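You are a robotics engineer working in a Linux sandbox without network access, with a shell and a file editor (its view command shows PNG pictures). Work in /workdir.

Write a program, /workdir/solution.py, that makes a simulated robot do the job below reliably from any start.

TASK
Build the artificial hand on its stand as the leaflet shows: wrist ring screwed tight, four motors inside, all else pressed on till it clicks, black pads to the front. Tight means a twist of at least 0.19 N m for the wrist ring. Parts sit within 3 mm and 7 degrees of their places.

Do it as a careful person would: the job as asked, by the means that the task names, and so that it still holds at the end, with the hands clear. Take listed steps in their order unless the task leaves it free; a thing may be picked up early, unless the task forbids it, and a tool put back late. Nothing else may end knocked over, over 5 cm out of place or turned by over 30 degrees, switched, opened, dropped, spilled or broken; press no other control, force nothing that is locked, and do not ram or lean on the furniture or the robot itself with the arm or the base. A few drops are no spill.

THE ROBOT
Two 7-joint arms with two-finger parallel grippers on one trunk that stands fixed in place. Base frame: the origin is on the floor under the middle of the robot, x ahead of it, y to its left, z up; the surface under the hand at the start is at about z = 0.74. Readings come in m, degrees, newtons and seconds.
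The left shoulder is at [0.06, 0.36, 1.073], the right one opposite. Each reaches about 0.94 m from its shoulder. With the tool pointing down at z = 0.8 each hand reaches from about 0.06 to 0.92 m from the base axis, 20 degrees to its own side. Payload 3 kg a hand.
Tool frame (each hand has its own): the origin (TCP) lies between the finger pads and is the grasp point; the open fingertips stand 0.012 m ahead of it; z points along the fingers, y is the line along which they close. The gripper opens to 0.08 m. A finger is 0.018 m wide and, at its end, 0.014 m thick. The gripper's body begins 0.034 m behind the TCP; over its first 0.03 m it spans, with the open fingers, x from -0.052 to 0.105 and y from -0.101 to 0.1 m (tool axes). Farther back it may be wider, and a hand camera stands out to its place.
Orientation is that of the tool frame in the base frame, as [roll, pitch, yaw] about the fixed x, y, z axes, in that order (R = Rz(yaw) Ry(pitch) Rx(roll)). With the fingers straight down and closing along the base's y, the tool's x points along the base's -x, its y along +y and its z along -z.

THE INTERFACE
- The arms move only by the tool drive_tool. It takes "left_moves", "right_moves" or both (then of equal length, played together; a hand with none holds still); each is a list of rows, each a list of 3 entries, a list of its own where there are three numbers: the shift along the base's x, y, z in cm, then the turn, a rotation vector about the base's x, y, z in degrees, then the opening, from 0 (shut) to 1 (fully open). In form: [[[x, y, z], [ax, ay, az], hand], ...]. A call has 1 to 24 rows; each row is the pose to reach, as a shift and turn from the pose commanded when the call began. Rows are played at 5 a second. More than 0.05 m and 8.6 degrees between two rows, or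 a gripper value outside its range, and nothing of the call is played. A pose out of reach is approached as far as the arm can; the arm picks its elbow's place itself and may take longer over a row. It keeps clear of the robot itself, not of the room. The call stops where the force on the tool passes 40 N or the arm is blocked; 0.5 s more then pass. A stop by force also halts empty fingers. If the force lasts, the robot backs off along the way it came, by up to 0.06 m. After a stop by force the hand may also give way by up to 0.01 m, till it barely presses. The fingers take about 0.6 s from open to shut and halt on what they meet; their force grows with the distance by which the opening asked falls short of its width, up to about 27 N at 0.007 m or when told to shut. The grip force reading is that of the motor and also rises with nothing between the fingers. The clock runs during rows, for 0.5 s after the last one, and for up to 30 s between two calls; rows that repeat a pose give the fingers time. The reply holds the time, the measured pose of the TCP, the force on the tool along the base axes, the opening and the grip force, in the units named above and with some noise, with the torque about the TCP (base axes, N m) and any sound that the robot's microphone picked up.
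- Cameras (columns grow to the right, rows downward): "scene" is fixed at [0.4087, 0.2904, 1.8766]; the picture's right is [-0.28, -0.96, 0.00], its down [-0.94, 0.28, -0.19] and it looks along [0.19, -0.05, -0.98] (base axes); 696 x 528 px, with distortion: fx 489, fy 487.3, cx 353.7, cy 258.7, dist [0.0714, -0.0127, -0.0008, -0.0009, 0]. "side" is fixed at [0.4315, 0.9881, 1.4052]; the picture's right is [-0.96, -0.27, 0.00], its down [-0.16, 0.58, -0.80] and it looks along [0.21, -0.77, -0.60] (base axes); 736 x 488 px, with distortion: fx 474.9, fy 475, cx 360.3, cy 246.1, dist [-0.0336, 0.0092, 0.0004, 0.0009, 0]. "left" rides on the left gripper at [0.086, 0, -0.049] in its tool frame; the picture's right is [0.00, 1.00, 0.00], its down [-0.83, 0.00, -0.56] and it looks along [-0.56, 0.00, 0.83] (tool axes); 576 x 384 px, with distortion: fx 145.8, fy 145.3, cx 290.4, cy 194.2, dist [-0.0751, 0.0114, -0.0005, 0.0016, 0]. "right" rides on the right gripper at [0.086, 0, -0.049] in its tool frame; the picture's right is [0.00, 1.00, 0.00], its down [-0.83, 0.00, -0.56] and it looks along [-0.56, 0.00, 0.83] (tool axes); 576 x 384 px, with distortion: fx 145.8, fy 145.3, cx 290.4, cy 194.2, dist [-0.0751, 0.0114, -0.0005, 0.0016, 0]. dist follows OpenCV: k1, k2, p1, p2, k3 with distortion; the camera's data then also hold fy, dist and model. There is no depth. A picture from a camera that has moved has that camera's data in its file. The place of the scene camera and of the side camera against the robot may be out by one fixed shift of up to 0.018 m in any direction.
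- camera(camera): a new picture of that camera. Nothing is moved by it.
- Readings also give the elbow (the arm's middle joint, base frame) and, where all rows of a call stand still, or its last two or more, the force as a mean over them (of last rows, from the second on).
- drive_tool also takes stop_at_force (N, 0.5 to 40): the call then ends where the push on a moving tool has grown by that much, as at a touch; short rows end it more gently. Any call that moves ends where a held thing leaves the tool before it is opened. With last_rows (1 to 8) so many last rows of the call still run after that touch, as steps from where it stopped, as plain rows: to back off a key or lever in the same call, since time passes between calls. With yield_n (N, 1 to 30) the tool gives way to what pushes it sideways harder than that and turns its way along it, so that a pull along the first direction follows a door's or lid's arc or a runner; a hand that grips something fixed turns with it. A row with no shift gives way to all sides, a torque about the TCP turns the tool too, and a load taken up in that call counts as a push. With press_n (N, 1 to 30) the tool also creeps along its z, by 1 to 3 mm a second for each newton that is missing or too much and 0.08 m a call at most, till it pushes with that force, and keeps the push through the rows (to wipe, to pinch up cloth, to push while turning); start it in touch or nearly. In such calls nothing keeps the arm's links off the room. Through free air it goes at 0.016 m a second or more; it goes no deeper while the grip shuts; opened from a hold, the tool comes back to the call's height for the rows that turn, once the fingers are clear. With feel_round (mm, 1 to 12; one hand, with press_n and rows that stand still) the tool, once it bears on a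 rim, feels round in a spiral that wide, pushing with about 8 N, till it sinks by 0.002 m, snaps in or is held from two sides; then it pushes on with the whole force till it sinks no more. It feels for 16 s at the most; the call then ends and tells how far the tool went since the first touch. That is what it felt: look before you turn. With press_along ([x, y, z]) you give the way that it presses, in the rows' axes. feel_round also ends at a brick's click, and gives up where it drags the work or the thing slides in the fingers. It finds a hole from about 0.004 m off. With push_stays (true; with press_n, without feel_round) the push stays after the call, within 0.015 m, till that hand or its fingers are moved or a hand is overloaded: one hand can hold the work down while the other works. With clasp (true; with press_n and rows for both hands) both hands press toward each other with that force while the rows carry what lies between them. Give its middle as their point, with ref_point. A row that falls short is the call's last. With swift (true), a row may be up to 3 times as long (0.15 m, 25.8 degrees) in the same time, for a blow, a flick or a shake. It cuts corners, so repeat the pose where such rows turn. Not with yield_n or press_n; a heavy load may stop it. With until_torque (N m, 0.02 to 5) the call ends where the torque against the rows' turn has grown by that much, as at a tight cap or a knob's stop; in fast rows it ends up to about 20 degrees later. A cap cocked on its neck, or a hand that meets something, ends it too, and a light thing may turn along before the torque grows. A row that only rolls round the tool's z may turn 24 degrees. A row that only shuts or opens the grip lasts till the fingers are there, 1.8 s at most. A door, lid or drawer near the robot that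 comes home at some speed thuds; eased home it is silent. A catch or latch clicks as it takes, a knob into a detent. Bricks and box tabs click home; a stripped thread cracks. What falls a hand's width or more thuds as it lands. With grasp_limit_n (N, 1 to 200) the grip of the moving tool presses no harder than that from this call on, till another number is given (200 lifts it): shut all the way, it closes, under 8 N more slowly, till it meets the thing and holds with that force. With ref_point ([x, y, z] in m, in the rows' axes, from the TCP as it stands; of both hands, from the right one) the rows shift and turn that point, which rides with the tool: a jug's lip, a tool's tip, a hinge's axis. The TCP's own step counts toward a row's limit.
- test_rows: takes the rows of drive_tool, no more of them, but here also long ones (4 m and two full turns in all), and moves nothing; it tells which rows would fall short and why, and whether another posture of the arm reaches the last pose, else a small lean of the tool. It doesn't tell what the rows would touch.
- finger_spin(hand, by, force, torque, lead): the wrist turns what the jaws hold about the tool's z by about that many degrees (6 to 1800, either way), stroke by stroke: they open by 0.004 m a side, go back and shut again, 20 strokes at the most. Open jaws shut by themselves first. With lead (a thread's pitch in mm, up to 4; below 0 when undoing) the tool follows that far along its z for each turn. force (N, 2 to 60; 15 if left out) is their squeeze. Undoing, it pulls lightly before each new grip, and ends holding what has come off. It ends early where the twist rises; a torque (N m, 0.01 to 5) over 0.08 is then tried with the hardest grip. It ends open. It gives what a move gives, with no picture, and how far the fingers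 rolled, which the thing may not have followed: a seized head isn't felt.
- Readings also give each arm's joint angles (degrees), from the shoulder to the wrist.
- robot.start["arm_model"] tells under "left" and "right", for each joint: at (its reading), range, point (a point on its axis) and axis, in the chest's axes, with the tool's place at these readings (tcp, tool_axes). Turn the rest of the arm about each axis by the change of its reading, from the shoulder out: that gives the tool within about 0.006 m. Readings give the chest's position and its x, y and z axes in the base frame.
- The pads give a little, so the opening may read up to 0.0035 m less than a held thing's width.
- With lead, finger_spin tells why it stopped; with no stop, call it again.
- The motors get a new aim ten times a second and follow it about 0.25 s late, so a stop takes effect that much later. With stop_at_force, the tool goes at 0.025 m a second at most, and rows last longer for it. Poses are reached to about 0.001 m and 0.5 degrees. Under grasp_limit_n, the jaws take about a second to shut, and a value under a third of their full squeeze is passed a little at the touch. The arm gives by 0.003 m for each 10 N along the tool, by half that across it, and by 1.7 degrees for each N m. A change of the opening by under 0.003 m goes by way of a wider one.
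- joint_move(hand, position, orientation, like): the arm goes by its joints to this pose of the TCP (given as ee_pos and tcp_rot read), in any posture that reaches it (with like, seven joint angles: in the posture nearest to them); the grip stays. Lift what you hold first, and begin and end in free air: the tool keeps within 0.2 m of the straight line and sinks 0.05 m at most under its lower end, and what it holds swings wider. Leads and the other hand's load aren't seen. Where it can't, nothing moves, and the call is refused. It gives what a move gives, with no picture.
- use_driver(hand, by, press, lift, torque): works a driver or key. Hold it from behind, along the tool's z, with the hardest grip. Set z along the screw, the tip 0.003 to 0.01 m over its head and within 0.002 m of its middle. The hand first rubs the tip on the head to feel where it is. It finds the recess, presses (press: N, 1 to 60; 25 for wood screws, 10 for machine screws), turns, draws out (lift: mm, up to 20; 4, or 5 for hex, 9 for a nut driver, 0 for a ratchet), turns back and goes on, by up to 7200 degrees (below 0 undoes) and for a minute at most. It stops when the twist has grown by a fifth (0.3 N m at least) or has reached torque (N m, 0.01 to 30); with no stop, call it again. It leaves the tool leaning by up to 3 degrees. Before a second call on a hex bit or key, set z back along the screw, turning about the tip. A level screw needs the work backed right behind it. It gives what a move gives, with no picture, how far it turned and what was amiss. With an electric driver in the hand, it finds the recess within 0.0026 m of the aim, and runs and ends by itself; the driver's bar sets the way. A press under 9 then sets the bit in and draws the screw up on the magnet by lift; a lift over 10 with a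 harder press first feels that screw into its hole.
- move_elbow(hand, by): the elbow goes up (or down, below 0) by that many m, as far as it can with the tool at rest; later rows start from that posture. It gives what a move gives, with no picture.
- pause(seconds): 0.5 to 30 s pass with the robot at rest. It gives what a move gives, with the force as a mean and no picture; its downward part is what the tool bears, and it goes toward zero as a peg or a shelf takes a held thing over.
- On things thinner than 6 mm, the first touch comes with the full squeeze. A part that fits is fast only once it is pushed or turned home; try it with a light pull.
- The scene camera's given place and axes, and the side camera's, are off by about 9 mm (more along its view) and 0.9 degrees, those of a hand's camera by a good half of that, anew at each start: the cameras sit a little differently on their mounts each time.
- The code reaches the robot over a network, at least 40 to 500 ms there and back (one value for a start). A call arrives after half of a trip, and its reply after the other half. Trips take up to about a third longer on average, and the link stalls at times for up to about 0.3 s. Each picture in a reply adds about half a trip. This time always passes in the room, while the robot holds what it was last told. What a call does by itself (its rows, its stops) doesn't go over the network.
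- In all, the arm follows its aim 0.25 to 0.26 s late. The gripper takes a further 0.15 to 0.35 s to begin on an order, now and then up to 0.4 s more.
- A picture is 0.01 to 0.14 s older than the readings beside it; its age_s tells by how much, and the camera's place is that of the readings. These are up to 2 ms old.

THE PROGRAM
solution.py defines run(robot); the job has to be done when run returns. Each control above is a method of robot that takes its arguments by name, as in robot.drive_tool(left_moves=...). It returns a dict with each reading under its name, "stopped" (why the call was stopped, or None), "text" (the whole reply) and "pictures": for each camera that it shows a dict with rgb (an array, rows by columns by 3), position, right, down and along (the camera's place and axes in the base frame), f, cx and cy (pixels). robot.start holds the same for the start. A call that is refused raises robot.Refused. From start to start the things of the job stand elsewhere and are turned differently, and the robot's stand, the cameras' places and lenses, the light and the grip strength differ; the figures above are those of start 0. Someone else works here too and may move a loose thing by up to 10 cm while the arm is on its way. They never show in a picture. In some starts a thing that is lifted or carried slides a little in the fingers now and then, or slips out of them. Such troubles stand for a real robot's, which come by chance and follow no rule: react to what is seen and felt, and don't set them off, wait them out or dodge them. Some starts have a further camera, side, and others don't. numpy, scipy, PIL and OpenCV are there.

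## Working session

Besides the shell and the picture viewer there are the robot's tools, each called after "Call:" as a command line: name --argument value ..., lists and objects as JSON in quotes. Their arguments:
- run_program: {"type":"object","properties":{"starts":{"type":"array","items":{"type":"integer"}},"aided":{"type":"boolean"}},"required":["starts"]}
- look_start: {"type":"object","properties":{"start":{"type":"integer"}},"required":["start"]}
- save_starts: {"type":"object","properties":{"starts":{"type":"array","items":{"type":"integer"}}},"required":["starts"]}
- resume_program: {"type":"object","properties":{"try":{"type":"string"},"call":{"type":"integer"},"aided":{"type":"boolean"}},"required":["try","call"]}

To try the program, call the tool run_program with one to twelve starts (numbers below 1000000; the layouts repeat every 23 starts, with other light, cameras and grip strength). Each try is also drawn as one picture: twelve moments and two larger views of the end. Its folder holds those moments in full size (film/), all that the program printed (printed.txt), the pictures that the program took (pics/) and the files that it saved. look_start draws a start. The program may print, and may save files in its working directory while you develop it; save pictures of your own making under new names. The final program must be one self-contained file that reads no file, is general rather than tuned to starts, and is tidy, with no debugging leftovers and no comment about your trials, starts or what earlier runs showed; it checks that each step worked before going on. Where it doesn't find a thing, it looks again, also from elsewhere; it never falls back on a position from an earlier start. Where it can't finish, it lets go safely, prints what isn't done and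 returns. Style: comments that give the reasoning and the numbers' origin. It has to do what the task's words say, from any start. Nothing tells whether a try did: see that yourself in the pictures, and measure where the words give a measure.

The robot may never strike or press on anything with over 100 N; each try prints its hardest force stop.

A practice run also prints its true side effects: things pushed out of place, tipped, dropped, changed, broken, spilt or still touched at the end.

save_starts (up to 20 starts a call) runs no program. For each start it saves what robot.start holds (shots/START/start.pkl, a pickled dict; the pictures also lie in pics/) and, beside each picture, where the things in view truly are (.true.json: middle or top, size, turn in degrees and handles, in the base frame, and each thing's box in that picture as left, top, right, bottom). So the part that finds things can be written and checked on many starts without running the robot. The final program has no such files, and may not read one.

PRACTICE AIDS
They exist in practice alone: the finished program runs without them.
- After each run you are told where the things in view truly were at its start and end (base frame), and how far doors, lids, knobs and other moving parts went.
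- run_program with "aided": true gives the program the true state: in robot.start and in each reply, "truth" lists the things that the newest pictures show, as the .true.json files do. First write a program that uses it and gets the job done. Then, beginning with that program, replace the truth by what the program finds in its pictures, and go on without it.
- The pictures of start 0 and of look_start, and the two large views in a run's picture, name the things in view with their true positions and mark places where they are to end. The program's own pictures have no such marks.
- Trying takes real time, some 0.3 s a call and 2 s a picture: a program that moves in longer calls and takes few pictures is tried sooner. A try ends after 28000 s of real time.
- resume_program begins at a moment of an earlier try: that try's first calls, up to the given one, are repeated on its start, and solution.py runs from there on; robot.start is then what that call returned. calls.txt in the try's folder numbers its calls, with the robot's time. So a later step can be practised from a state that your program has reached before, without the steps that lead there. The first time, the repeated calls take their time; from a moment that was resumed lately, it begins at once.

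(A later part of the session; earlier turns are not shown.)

```bash
cd /workdir; ls; ls src dev; wc -l src/*; free -m
```

```text
dev
pics
runs
shots
solution.py
src
src_v1
start0
v
dev:
__pycache__
bench.py
build.py
cache
cal.pkl
cal.py
calls.py
col.pkl
data.py
det.log
det.py
ex.py
fit2.py
fitall.py
fitshape.py
geo.py
held.pkl
held.py
k1.log
k2.log
kin.py
lib.py
load.py
models.py
mon.log
rec.py
replay.py
run.py
sheet.py
show.py
slides.py
sol.py
survey.py
t.py
t2.py
tr.sh
x0left.npy
x0right.npy
x3left.npy
x3right.npy

src:
00_head.py
10_geometry.py
20_arm.py
30_shapes.py
40_views.py
45_kinds.py
50_finding.py
55_scene.py
60_planning.py
70_job.py
    16 src/00_head.py
   112 src/10_geometry.py
   154 src/20_arm.py
   182 src/30_shapes.py
   263 src/40_views.py
   139 src/45_kinds.py
   320 src/50_finding.py
   136 src/55_scene.py
   355 src/60_planning.py
   501 src/70_job.py
  2178 total
               total        used        free      shared  buff/cache   available
Mem:            3984         291        3769          13          96        3692
Swap:              0           0           0
```

```bash
cd /workdir; cat src/00_head* src/10_geometry* src/20_arm*
```

```text
"""Builds the artificial hand on its stand, in the order of the leaflet.

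Lengths are in metres and angles in degrees, but shapes are written in millimetres.
"""
import functools
import itertools

import cv2
import numpy as np
from scipy import ndimage
from scipy.optimize import least_squares
from scipy.spatial import ConvexHull
from scipy.spatial.transform import Rotation

TABLE = 0.74  # height of the table top, from the robot's description
MM = 1e-3
# ------------------------------------------------------------------------------------------
# Frames. A pose is a 4 x 4 matrix; most helpers also take stacks of them.
# ------------------------------------------------------------------------------------------

def rotation(vector):
    """Rotation matrices of rotation vectors given in radians."""
    vector = np.array(vector, float)
    return Rotation.from_rotvec(vector.reshape(-1, 3)).as_matrix().reshape(vector.shape + (3,))


def rotation_vector(matrix):
    matrix = np.array(matrix, float)
    return Rotation.from_matrix(matrix.reshape(-1, 3, 3)).as_rotvec().reshape(matrix.shape[:-1])


def frame(turn=np.eye(3), place=(0, 0, 0)):
    turn, place = np.asarray(turn, float), np.asarray(place, float)
    pose = np.zeros(np.broadcast_shapes(turn.shape[:-2], place.shape[:-1]) + (4, 4))
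    pose[..., :3, :3], pose[..., :3, 3], pose[..., 3, 3] = turn, place, 1
    return pose


def about(axis, degrees):
    """Pose that turns about the axis 'x', 'y' or 'z'."""
    return frame(rotation(np.radians(degrees)[..., None] * np.eye(3)['xyz'.index(axis)]))


def shift(x, y, z):
    return frame(place=(x, y, z))


def offset(x, y, z):
    """Pose that shifts by millimetres."""
    return shift(x * MM, y * MM, z * MM)


def nudge(step):
    """Pose of a small step: a shift and a rotation vector."""
    return frame(rotation(step[3:]), step[:3])


def inverse(pose):
    return np.linalg.inv(pose)


def carry(pose, points):
    """Points given in a frame, seen from outside it."""
    return points @ np.swapaxes(pose[..., :3, :3], -1, -2) + pose[..., None, :3, 3]


def unit(vectors):
    return vectors / np.maximum(np.linalg.norm(vectors, axis=-1, keepdims=True), 1e-12)


def square_up(matrix):
    """The rotation nearest to a matrix of rounded axes."""
    u, _, vt = np.linalg.svd(matrix)
    return u @ vt


def wrap(degrees):
    return (degrees + 180) % 360 - 180


def angle_between(a, b):
    return np.degrees(np.linalg.norm(rotation_vector(np.swapaxes(a, -1, -2)[..., :3, :3] @ b[..., :3, :3]), axis=-1))


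def distance(a, b):
    return np.linalg.norm(a[..., :3, 3] - b[..., :3, 3], axis=-1)


def raised(pose, height):
    return shift(0, 0, height) @ pose


DOWN = about('y', 180)  # fingers straight down, closing along the base's y


def tool_pose(place, heading, tilt=0):
    """Tool pointing down; its camera looks towards `heading`, and `tilt` leans the fingers that way."""
    return shift(*place) @ about('z', heading) @ about('y', -tilt) @ DOWN


def lean_of(tools):
    """Degrees from straight down."""
    return np.degrees(np.arccos(np.clip(-tools[..., 2, 2], -1, 1)))


def lean_and_heading(pose):
    """Splits a tool's orientation into its lean from straight down (a rotation vector) and its heading."""
    z = pose[..., :3, 2]
    axis = np.stack([z[..., 1], -z[..., 0], 0 * z[..., 0]], -1)
    lean = unit(axis) * np.arccos(np.clip(-z[..., 2:], -1, 1))
    upright = rotation(-lean) @ pose[..., :3, :3]
    return lean, np.degrees(np.arctan2(-upright[..., 1, 0], -upright[..., 0, 0]))


def blend(a, b, turn=None, step=0.04, count=1):
    """Tool poses from a (left out) to b, near enough to each other to be rows of a move.

    The heading changes by `turn`, which may be the long way round; else by the least amount.
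    """
    (lean_a, heading_a), (lean_b, heading_b) = lean_and_heading(a), lean_and_heading(b)
    if turn is None:
        turn = wrap(heading_b - heading_a)
    angle = np.hypot(turn, np.degrees(np.linalg.norm(lean_b - lean_a)))
    count = max(count, int(np.ceil(max(distance(a, b) / step, angle / 7.5))))  # rows may turn 8.6 degrees
    t = np.arange(1, count + 1)[:, None] / count
    poses = frame(rotation(lean_a + t * (lean_b - lean_a))) @ about('z', heading_a + t[:, 0] * turn) @ DOWN
    poses[:, :3, 3] = a[:3, 3] + t * (b - a)[:3, 3]
    return poses
# ------------------------------------------------------------------------------------------
# The arms
# ------------------------------------------------------------------------------------------

WIDEST = 0.08  # opening of the gripper


class Trouble(Exception):
    """A step didn't go as meant. The job looks again and tries once more."""


class Link:
    """Passes calls to the robot and keeps the newest readings, and the last sound."""

    def __init__(self, robot):
        self.robot = robot
        self.readings = robot.start
        self.sound = None

    def call(self, name, **arguments):
        try:
            reply = getattr(self.robot, name)(**arguments)
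        except self.robot.Refused as refusal:
            raise Trouble(f'{name} was refused: {refusal}')
        if 'left_ee_pos' in reply:
            self.readings = reply
        self.sound = reply.get('heard') or self.sound
        return reply


class Arm:
    """One arm: its readings, its kinematics and its moves."""

    def __init__(self, link, side):
        self.link, self.side = link, side
        start = link.robot.start
        model = start['arm_model'][side]
        chest = frame(square_up(np.array(start['chest axes']).T), start['chest position'])
        self.zero = np.radians(model['at'])
        self.limits = np.radians(model['range'])
        self.points = carry(chest, np.array(model['point']))
        self.axes = unit(np.array(model['axis']) @ chest[:3, :3].T)
        self.tool = chest @ frame(square_up(np.array(model['tool_axes']).T), model['tcp'])
        self.shoulder = self.points[0]
        self.opening = WIDEST  # what the fingers were last told

    def read(self, name):
        return self.link.readings[f'{self.side}_{name}']

    @property
    def pose(self):
        return frame(Rotation.from_euler('xyz', self.read('tcp_rot'), degrees=True).as_matrix(), self.read('ee_pos'))

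    @property
    def joints(self):
        return np.radians(self.read('joint angles'))

    @property
    def width(self):
        return self.read('width')

    @property
    def push(self):
        """The force with which the hand bears down."""
        return self.link.readings.get(f'{self.side}_mean force', self.read('ft_force'))[2]

    @property
    def wound(self):
        """Whether the shoulder or the wrist has flipped over, after which the joints soon run out."""
        return np.abs(self.joints[[0, 2, 4]]).max() > np.radians(95)

    @property
    def stuck(self):
        """Whether a joint other than the elbow is at its end."""
        return np.delete(np.abs(self.limits - self.joints[:, None]), 3, 0).min() < np.radians(2)

    def chain(self, joints):
        """For each row of joint angles: the tool's pose, and a point and the axis of every joint."""
        pose, points, axes = frame(place=np.zeros((len(joints), 3))), [], []
        for i in range(7):
            points.append(carry(pose, self.points[i:i + 1])[:, 0])
            axes.append(pose[:, :3, :3] @ self.axes[i])
            turn = rotation((joints[:, i] - self.zero[i])[:, None] * self.axes[i])
            pose = pose @ frame(turn, self.points[i] - turn @ self.points[i])
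        return pose @ self.tool, np.stack(points, 1), np.stack(axes, 1)

    def stretch(self, goals):
        """Distance from the shoulder to the wrist, which is 0.719 m with the elbow at its stop.

        By the arm model the wrist lies 0.207 m behind the TCP and 0.088 m off the tool's axis.
        """
        span = goals[..., :3, 3] - 0.207 * goals[..., :3, 2] - self.shoulder
        along = (span * goals[..., :3, 2]).sum(-1)
        return np.hypot(along, np.sqrt(np.maximum((span ** 2).sum(-1) - along ** 2, 0)) - 0.088)

    def solve(self, goals, tolerance=1 * MM):
        """Joint angles for tool poses, with the elbow up, and which of the poses they reach."""
        def bearing(poses):
            span = poses[..., :3, 3] - 0.2 * poses[..., :3, 2] - self.shoulder
            return np.arctan2(span[..., 1], span[..., 0])

        def twist(poses):
            return np.radians(lean_and_heading(poses)[1]) - bearing(poses)

        joints = np.tile(self.zero, (len(goals), 1))
        joints[:, 0] += np.sign(self.axes[0, 2]) * (bearing(goals) - bearing(self.tool))
        joints[:, [2, 4]] = 0
        roll = self.zero[6] + np.sign(self.axes[6, 2]) * (twist(goals) - twist(self.tool))
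        middle = self.limits[6].mean()
        joints[:, 6] = middle + np.radians(wrap(np.degrees(roll - middle)))
        free = np.array([1, 1, 0, 1, 1, 1, 1])  # the third joint would swing the elbow aside
        margin = np.radians([5, 3, 5, 5, 10, 10, 12])  # the arm's own choice of posture differs a little
        for _ in range(25):
            pose, points, axes = self.chain(joints)
            turn = rotation_vector(goals[:, :3, :3] @ np.swapaxes(pose[:, :3, :3], 1, 2))
            error = np.concatenate([(goals - pose)[:, :3, 3], 0.3 * turn], 1)
            rates = np.concatenate([np.cross(axes, pose[:, None, :3, 3] - points), 0.3 * axes], 2) * free[:, None]
            step = (rates @ np.linalg.solve(np.swapaxes(rates, 1, 2) @ rates + 1e-4 * np.eye(6), error[..., None]))[..., 0]
            step /= np.maximum(1, np.abs(step).max(1, keepdims=True) / 0.35)
            joints = np.clip(joints + step, self.limits[:, 0] + margin, self.limits[:, 1] - margin)
        return joints, np.linalg.norm(error, axis=1) < tolerance

    def turn_to(self, goal):
        """The change of heading that leads to a pose without winding the last joint past its stop."""
        turn = wrap(lean_and_heading(goal)[1] - lean_and_heading(self.pose)[1])
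        roll = np.sign(self.axes[6, 2]) * np.degrees(self.solve(goal[None])[0][0, 6] - self.joints[6])
        return turn + 360 * round((roll - turn) / 360)

    def rows(self, poses):
        """Rows counted from the measured pose, which takes out the arm's steady error of about 1 mm."""
        now = self.pose
        turns = np.degrees(rotation_vector(poses[:, :3, :3] @ now[:3, :3].T))
        return [[(100 * (pose - now)[:3, 3]).tolist(), turn.tolist(), self.opening / WIDEST]
                for pose, turn in zip(poses, turns)]

    def play(self, poses, settle=0, **options):
        """Goes through the poses and rests `settle` rows at the last. Returns the last reply."""
        poses = np.concatenate([poses] + [poses[-1:]] * settle)
        for part in np.array_split(poses, -(-len(poses) // 22)):  # 22 rows turn less than 180 degrees
            reply = self.link.call('drive_tool', **{f'{self.side}_moves': self.rows(part)}, **options)
            if reply['stopped']:
                break
        return reply

    def go(self, goal, step=0.04, settle=0, **options):
        return self.play(blend(self.pose, goal, step=step), settle, **options)

    def stay(self, count=1, **options):
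        rows = [[[0, 0, 0], [0, 0, 0], self.opening / WIDEST]] * count
        return self.link.call('drive_tool', **{f'{self.side}_moves': rows}, **options)

    def set_fingers(self, opening):
        self.opening = min(opening, WIDEST)
        return self.stay()
```

```bash
cd /workdir; cat src/30_shapes* src/45_kinds*
```

```text
# ------------------------------------------------------------------------------------------
# Shapes. A thing is a set of convex pieces, each of one material.
# ------------------------------------------------------------------------------------------

def rect(z, half_x, half_y, radius=0, x=0, y=0):
    """Corners of a level rectangle, rounded by `radius`."""
    arc = np.radians([0, 45, 90]) if radius else [0]
    return [(x + a * (half_x - radius + radius * np.cos(t)), y + b * (half_y - radius + radius * np.sin(t)), z)
            for a in (-1, 1) for b in (-1, 1) for t in arc]


def block(z0, z1, half_x, half_y, radius=0, x=0, y=0):
    return rect(z0, half_x, half_y, radius, x, y) + rect(z1, half_x, half_y, radius, x, y)


def circle(z, radius, x=0, sides=20):
    radius *= 1 + (np.pi / sides) ** 2 / 3  # so that the polygon is as wide as the circle on average
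    return [(x + radius * np.cos(t), radius * np.sin(t), z) for t in np.arange(sides) * 2 * np.pi / sides]


def rod(z0, z1, radius, x=0, sides=20):
    return circle(z0, radius, x, sides) + circle(z1, radius, x, sides)


def peg(z0, z1, x=0, y=0, half_x=3.3, half_y=4.4):
    return 'steel', block(z0, z1 - 0.8, half_x, half_y, 0, x, y) + rect(z1, half_x - 0.8, half_y - 0.8, 0, x, y)


class Shape:
    """Convex pieces, given as (material, corners in mm)."""

    def __init__(self, pieces):
        self.materials = np.array([material for material, _ in pieces] + ['none'])
        self.pieces = [np.array(corners, float) * MM for _, corners in pieces]
        self.hulls = [ConvexHull(corners) for corners in self.pieces]
        self.first_plane, planes, edges, edge_planes, edge_piece = [], [], [], [], []
        for k, hull in enumerate(self.hulls):
            rounded = np.round(hull.equations * [1e3, 1e3, 1e3, 1e5])
            _, kept, face = np.unique(rounded, axis=0, return_index=True, return_inverse=True)
            face = face.ravel() + len(planes)
            for f, (triangle, neighbours) in enumerate(zip(hull.simplices, hull.neighbors)):
                for corner, other in enumerate(neighbours):
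                    if other > f and face[f] != face[other]:
                        edges.append(hull.points[np.delete(triangle, corner)])
                        edge_planes.append((face[f], face[other]))
                        edge_piece.append(k)
            self.first_plane.append(len(planes))
            planes.extend(hull.equations[kept])
        self.planes, self.edges = np.array(planes), np.array(edges)
        self.edge_planes, self.edge_piece = np.array(edge_planes), np.array(edge_piece)
        self.corners = np.vstack(self.pieces)
        self.middle = (self.corners.min(0) + self.corners.max(0)) / 2
        self.radius = np.linalg.norm(self.corners - self.middle, axis=1).max()

    def cast(self, origin, rays):
        """The piece that each ray meets first (-1: none), and after how many of its lengths."""
        rate = (rays @ self.planes[:, :3].T).astype(np.float32)
        rate[rate == 0] = 1e-12
        t = -(self.planes[:, :3] @ origin + self.planes[:, 3]).astype(np.float32) / rate
        enter = np.maximum.reduceat(np.where(rate < 0, t, -np.inf), self.first_plane, 1)
        leave = np.minimum.reduceat(np.where(rate > 0, t, np.inf), self.first_plane, 1)
        enter = np.where((enter < leave) & (enter > 0), enter, np.inf)
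        t = enter.min(1)
        return np.where(np.isfinite(t), enter.argmin(1), -1), t

    def depth_inside(self, points):
        """How deep each point lies in the shape; below 0 outside."""
        return -np.maximum.reduceat(points @ self.planes[:, :3].T + self.planes[:, 3], self.first_plane, 1).min(1)

    def outline(self, eye, step):
        """Points, `step` apart, where one material ends as seen from `eye`.

        Also gives the outward direction at each, and the materials inside and outside.
        """
        facing = self.planes[:, :3] @ eye + self.planes[:, 3] > 0
        edge = np.flatnonzero(facing[self.edge_planes[:, 0]] != facing[self.edge_planes[:, 1]])
        a, b = self.edges[edge, 0], self.edges[edge, 1]
        across = np.cross(b - a, a - eye)
        length = np.linalg.norm(across, axis=1) / np.linalg.norm(a - eye, axis=1)
        ends = np.cumsum(length)
        at = np.arange(step / 2, ends[-1], step)
        i = np.searchsorted(ends, at)
        points = b[i] - ((ends[i] - at) / length[i])[:, None] * (b - a)[i]
        outward, edge = unit(across[i]), edge[i]
        outward *= np.sign((outward * self.planes[self.edge_planes[edge], :3].sum(1)).sum(1))[:, None]
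        inner, _ = self.cast(eye, points - 0.3 * MM * outward - eye)
        outer, t = self.cast(eye, points + 0.4 * MM * outward - eye)
        seen = (inner == self.edge_piece[edge]) & (self.materials[inner] != self.materials[outer])
        seen &= t > 1 - 4 * MM / np.linalg.norm(points - eye, axis=1)
        return points[seen], outward[seen], self.materials[inner[seen]], self.materials[outer[seen]]

    def wire(self, spacing):
        """Points along the edges, at most `spacing` apart."""
        points = np.vstack([np.linspace(a, b, 2 + int(np.linalg.norm(b - a) / spacing)) for a, b in self.edges])
        return points[np.unique(np.round(points / MM), axis=0, return_index=True)[1]]

    def skin(self, spacing):
        """Points spread evenly over the outside, one for each `spacing` squared: places, normals, materials."""
        triangles = np.vstack([hull.points[hull.simplices] for hull in self.hulls])
        normals = np.vstack([hull.equations[:, :3] for hull in self.hulls])
        materials = np.repeat(self.materials[:-1], [len(hull.simplices) for hull in self.hulls])
        sides = triangles[:, 1:] - triangles[:, :1]
        ends = np.cumsum(np.linalg.norm(np.cross(sides[:, 0], sides[:, 1]), axis=1) / 2)
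        i = np.searchsorted(ends, np.arange(spacing ** 2 / 2, ends[-1], spacing ** 2))
        weights = np.arange(len(i))[:, None] * [0.7548777, 0.5698403] % 1  # a sequence that fills a square evenly
        weights = np.where(weights.sum(1, keepdims=True) > 1, 1 - weights, weights)
        points = triangles[i, 0] + (weights[..., None] * sides[i]).sum(1)
        outside = self.depth_inside(points + 0.02 * MM * normals[i]) < 0
        return points[outside], normals[i][outside], materials[i][outside]


# The sizes were measured by fitting these outlines to close pictures of each part. A part's own
# frame has its origin under the foot, z up and the black pad towards -y; the thumb is on the +x side.
PITCH = 21  # between the fingers, and between the motors
ROW = (np.arange(4) - 1.5) * PITCH
KNUCKLES = (19.8, 23.8, 26.8, 23.8)  # tops of the bar's four blocks

LABEL = ('black', block(11, 12.3, 21.5, 5.5, y=-44.2))  # the word FRONT on the stand's plate
STAND = Shape([
    ('steel', rod(0, 11, 59.5, sides=40) + circle(12, 58.5, sides=40)),
    ('steel', rod(12, 36, 19)), ('steel', rod(36, 51, 14.2)), peg(51, 74, half_x=9, half_y=6), LABEL])
RING = Shape([('blue', rod(0, 20, 22, sides=24)), ('any', rod(-0.05, 20.05, 15, sides=24))])
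PALM = Shape([
    ('white', rect(0, 24.6, 13.9, 4) + rect(33.7, 42.8, 16, 4) + rect(69, 43.6, 15.4, 4)
     + rect(72.4, 43.4, 14.6, 4) + rect(74.8, 41, 12.2, 2)),
    ('black', rect(17.4, 18, 3, y=-15.2) + rect(37.4, 32, 3, y=-15.2) + rect(65.3, 33.7, 3, y=-15.2)),
    ('dark', block(33, 55, 19.7, 11.15, y=24.15)), ('black', block(54, 55.05, 16.9, 7, y=25.5)),  # battery pocket
    ('white', block(25.3, 31, 19.55, 12, 3, 49.55, -3.1) + rect(32.5, 18, 10.5, 2, 49.55, -3.1)
     + rect(5, 2, 10, 0, 29, -3.1)), peg(32.5, 42.4, 58.4, -3.1)]  # the thumb's ledge
    + [('black', rod(73.8, 74.85, 6.2, x, 12)) for x in ROW])
MOTOR = Shape([('mirror', rod(0, 22.5, 6, sides=16)), ('gold', rod(22.5, 33, 6, sides=16) + circle(34, 5, sides=16))])
BAR = Shape([
    ('dark', rect(0, 41.8, 12.8, 1.5) + block(2.1, 16.5, 43.9, 14.9, 3) + rect(18.6, 41.8, 12.8, 1.5)),
    ('black', block(3.1, 15, 38.8, 2.35, y=-15.25))]
    + [('dark', block(17.6, top, 9.2, 10, x=x)) for x, top in zip(ROW, KNUCKLES)]
    + [peg(top, top + 9.9, x) for x, top in zip(ROW, KNUCKLES)])
BATTERY = Shape([('orange', block(0, 45, 16, 6.2)), ('black', block(22, 37, 13, 6.4))])
THUMB_LINK = Shape([
    ('yellow', rect(0, 8.8, 8.8, 1.5) + block(1.5, 11, 10.3, 10.3, 2.5)),
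    ('yellow', rect(11, 10.3, 10.3, 2.5) + rect(32, 10.2, 10.3, 2.5, 11) + rect(33.5, 8.7, 8.8, 1.5, 11)),
    peg(33.5, 43.8, 12), ('black', rect(13.9, 7.1, 1.5, 0, 1.3, -9.9) + rect(27.6, 7.1, 1.5, 0, 9.4, -9.9))])
THUMB_TIP = Shape([
    ('yellow', block(0, 9, 10, 10, 2)),
    ('yellow', rect(9, 10, 10, 2) + rect(23.7, 10, 9.75, 2, y=-1.25) + rect(31.2, 10, 9.7, 2, y=-4.5)
     + rect(34.2, 9.5, 5.9, 2, y=-7.6) + rect(35.8, 8, 2.4, 1, y=-8.4)),
    ('black', rect(14.3, 7, 1.5, y=-10.6) + rect(32.1, 7, 1.5, y=-12.8))])
LINK = Shape([
    ('white', rect(0, 7.5, 7.5, 1.5) + block(1.5, 37, 9, 9, 2.5) + rect(40, 7.5, 7.5, 1.5)),
    peg(40, 50), ('black', block(14, 34, 6, 1.8, y=-8.8))])
TIP = Shape([
    ('white', block(0, 10.7, 8.7, 8.5, 2)),
    ('white', rect(10.7, 8.7, 8.5, 2) + rect(26.3, 8.7, 8.5, 2, y=-1.2) + rect(33.5, 8.6, 7.7, 2, y=-3.9)
     + rect(40.8, 6.8, 6.6, 2, y=-6.4) + rect(43.6, 4.3, 3.2, 1, y=-8)),
    ('black', rect(14.3, 5.3, 1.5, y=-8.9) + rect(40.3, 5.3, 1.5, y=-13.2))])


def finger_pieces(opening):
    """Both fingers in the tool frame: they reach 12 mm past the TCP and widen towards the gripper's body."""
    pieces = []
    for side in (-1, 1):
        inner = opening / MM / 2
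        pieces += [('robot', block(-9, 12, 9, 7, y=side * (inner + 7))),
                   ('robot', rect(-9, 9.5, 7, y=side * (inner + 9)) + block(-34, -20, 10.5, 8, y=side * (inner + 20)))]
    return pieces


# The rest of the hand in the tool frame, measured with the other hand's camera.
HAND_PIECES = [
    ('robot', rect(-34, 19, 101, 10) + rect(-95, 31, 101, 15) + rect(-105, 31, 80, 15)),  # body
    ('robot', block(-82, -45, 11, 16, x=-41)),  # plug
    ('robot', rod(-175, -105, 46, sides=16)), ('robot', block(-160, -115, 25, 30, 10, y=-62))]  # wrist
CAMERA_PIECES = [('robot', rect(-48, 3, 14, x=94) + rect(-68, 18, 14, x=93) + rect(-84, 3, 14, x=90)),
                 ('robot', block(-100, -84, 3, 10, x=32) + block(-80, -64, 3, 10, x=80))]

FINGERS = Shape(finger_pieces(2 * MM)).wire(5 * MM)
BODY = np.vstack([Shape(HAND_PIECES[:2] + CAMERA_PIECES).wire(8 * MM), Shape(HAND_PIECES[2:]).wire(20 * MM),
                  [(x * MM, y * MM, -34 * MM) for x in (-2, 6, 14, 22) for y in range(-96, 97, 8)]])  # and its face


def finger_points(openings):
    """Points of both fingers, for one opening or for many."""
    return FINGERS + (np.asarray(openings)[..., None, None] / 2 - MM) * np.sign(FINGERS * [0, 1, 0])
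# ------------------------------------------------------------------------------------------
# The kinds of parts
# ------------------------------------------------------------------------------------------

def resting_poses(shape):
    """The ways in which a shape can rest on a level plane with its middle over the origin, upright first."""
    centre = shape.skin(3 * MM)[0].mean(0)
    faces = ConvexHull(shape.corners).equations
    heights = -(faces[:, :3] @ centre + faces[:, 3])
    downs = [np.array([0, 0, -1.])]
    for face, height in sorted(zip(faces, heights), key=lambda pair: pair[1]):
        # Steady is a face on which a tilt of 16 degrees to any side leaves the centre higher.
        tilts = rotation(np.radians(16) * unit(np.cross(face[:3], np.array(list(itertools.product((-1.1, 0, 1), repeat=3))))))
        steady = ((shape.corners - centre) @ (tilts @ face[:3]).T).max(0).min() > height - 1e-5
        if steady and max(face[:3] @ down for down in downs) < np.cos(np.radians(25)):
            downs.append(face[:3])
    poses = []
    for down in downs:
        axis = np.cross(down, [0, 0, -1]) + [1e-9, 0, 0]
        pose = frame(rotation(unit(axis) * np.arccos(np.clip(-down[2], -1, 1)))) @ shift(*-shape.middle)
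        poses.append(raised(pose, -carry(pose, shape.corners)[:, 2].min()))
    return np.array(poses)


class Grips:
    """The ways to hold a part: tool poses in its frame, the widths between the pads, and what each costs.

    A hold gives a point between two opposite faces, how the closing line lies, the width in mm, and
    an extra cost if it is one for want of better.
    The hand may come from any side round the closing line, and take the point more or less deep.
    """

    def __init__(self, shape, holds):
        pad = np.array([(x, 0, z) for x in range(-8, 9, 2) for z in np.arange(-8.5, 12, 2)]) * MM
        approaches = np.array([about('y', angle) @ about('z', flip) @ DOWN @ offset(0, 0, -depth)
                               for angle in (-5, 5, *range(0, 360, 10)) for flip in (0, 180) for depth in range(0, 16, 3)])
        skin, rows = np.vstack([shape.skin(shape.radius / 9)[0], shape.corners]), []
        centre_of_mass = shape.pieces[0].mean(0)
        for centre, closing, width, *extra in holds:
            hand = Shape(finger_pieces((width + 2) * MM) + [('robot', block(-90, -31, 22, 101, x=10))])
            for pose in offset(*centre) @ closing @ approaches:
                sides = [shape.depth_inside(carry(pose, pad + [0, side * (width / 2 - 1.5) * MM, 0])) > 0 for side in (-1, 1)]
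                contact = (sides[0] & sides[1]).mean()
                points = carry(inverse(pose), skin)
                if contact > 0.08 and hand.depth_inside(points).max() < 0:
                    passed = points[(np.abs(points[:, 0]) < 11 * MM) & (points[:, 2] < 13 * MM), 1]
                    # Off the part's axis its weight, or the pressing, would turn it between the pads.
                    lever = np.linalg.norm((pose[:3, 3] - centre_of_mass)[:2])
                    rows.append((pose, width * MM, max(width * MM, 2 * np.abs(passed).max()),
                                 0.4 / contact + (lever / (15 * MM)) ** 2 + sum(extra)))
        self.poses, self.widths, self.spans, self.costs = map(np.array, zip(*rows))


class Kind:
    """`twins` are the turns that leave a part looking, and fitting, the same."""

    def __init__(self, name, shape, holds=(), count=1, twins=np.eye(4)[None], rests=None):
        self.name, self.shape, self.holds, self.count, self.twins = name, shape, holds, count, twins
        self.rests = resting_poses(shape) if rests is None else rests
        self.spacing = np.clip(shape.radius / 7, 2.5 * MM, 7 * MM)
        self.skin = shape.skin(self.spacing)
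        self.colour = shape.materials[1 if shape.materials[0] == 'mirror' else 0]

    def grips(self):
        return Grips(self.shape, self.holds)


def round_rests(shape):
    """A round part stands, lies or stands on its head."""
    poses = about('x', np.array([0, 90, 180])) @ shift(*-shape.middle)
    return np.array([raised(pose, -carry(pose, shape.corners)[:, 2].min()) for pose in poses])


ANY_TURN = about('z', np.arange(0, 360, 15))
FRONT, SIDES, ENDS = np.eye(4), about('z', 90), about('x', 90)  # closing along the part's y, x or z
KINDS = {kind.name: kind for kind in (
    Kind('stand', STAND, rests=np.eye(4)[None]),
    Kind('palm', PALM, [((x, -1.4, 60), FRONT, 33.6) for x in (-25, 0, 25)]
         + [((x, -1.4, 52), FRONT, 33.6) for x in (-31, 31)]
         + [((0, y, 44), SIDES, 39.4) for y in (26, 29)] + [((0, 0, 37.4), ENDS, 74.8)]),
    Kind('knuckle bar', BAR, [((x, -1.35, 9.5), FRONT, 32.5) for x in (-21, 0, 21)]
         + [((0, y, 33), SIDES, 69.6, 8) for y in (-3, 3)]),  # by its outer pegs, should it lie on its back
    Kind('wrist ring', RING, [((0, 0, 9.5), SIDES, 44)], twins=ANY_TURN, rests=round_rests(RING)[:2]),
    Kind('battery', BATTERY, [((0, y, z), SIDES, 32) for y, z in ((0, 22), (0, 38), (-3, 38), (3, 38))]
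         + [((0, 0, 32), FRONT, 12.8)],
         twins=about('z', np.array([0, 180]))),
    Kind('thumb link', THUMB_LINK, [((5, -0.55, 20), FRONT, 21.7), ((9, -0.55, 27), FRONT, 21.7),
                                    ((12, 0, 39), FRONT, 8.8), ((5.5, 0, 21.5), about('y', 27.6) @ SIDES, 18.2)]),
    Kind('thumb tip', THUMB_TIP, [((0, -2, 21), about('x', 5), 22.4), ((0, -0.5, 19), SIDES, 20.2)]),
    Kind('motor', MOTOR, [((0, 0, z), SIDES, 12) for z in (10, 30)], 4, ANY_TURN, round_rests(MOTOR)),
    Kind('finger link', LINK, [((0, -0.8, 27), FRONT, 19.6), ((0, 0, 27), SIDES, 18)], 4),
    Kind('fingertip', TIP, [((0, -2.4, 25), about('x', 9), 19), ((0, -1.5, 24), SIDES, 17.7)], 4))}


class Thing:
    """A part, or the stand. `views` are the pictures that show it where it is now."""

    def __init__(self, kind, pose, views=()):
        self.kind, self.shape, self.pose, self.views = kind, kind.shape, pose, list(views)
        self.built = False
        self.doubtful = False
        self.cleared = False  # it is known to be out of the building's way

    @property
    def middle(self):
        return carry(self.pose, self.shape.middle[None])[0]

    @property
    def upright(self):
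        return self.pose[2, 2] > np.cos(np.radians(10))

    @property
    def foot(self):
        return carry(self.pose, self.shape.corners)[:, 2].min()

    @property
    def top(self):
        return carry(self.pose, self.shape.corners)[:, 2].max()


class Step:
    """A part's place in the palm's frame, and how far it goes in or on, both in mm."""

    def __init__(self, name, place, depth):
        self.kind, self.place, self.depth = KINDS[name], offset(*place), depth * MM


PALM_ON_STAND = offset(0, 0, 56)  # on the post, 36 mm high, and the tight ring


def leaflet_steps(row):
    """The leaflet's order. It leaves the order within four like parts free; `row` gives that."""
    return ([Step('wrist ring', (0, 0, -20), 38), Step('palm', (0, 0, 0), 18)]
            + [Step('motor', (ROW[k], 0, 53), 22) for k in row]
            + [Step('knuckle bar', (0, 0, 75), 12), Step('battery', (0, 26, 37.5), 18),
               Step('thumb link', (58.4, -3.1, 32.5), 10), Step('thumb tip', (70.4, -3.1, 66), 10)]
            + [Step('finger link', (ROW[k], 0, 75 + KNUCKLES[k]), 10) for k in row]
            + [Step('fingertip', (ROW[k], 0, 115 + KNUCKLES[k]), 10) for k in row])
```

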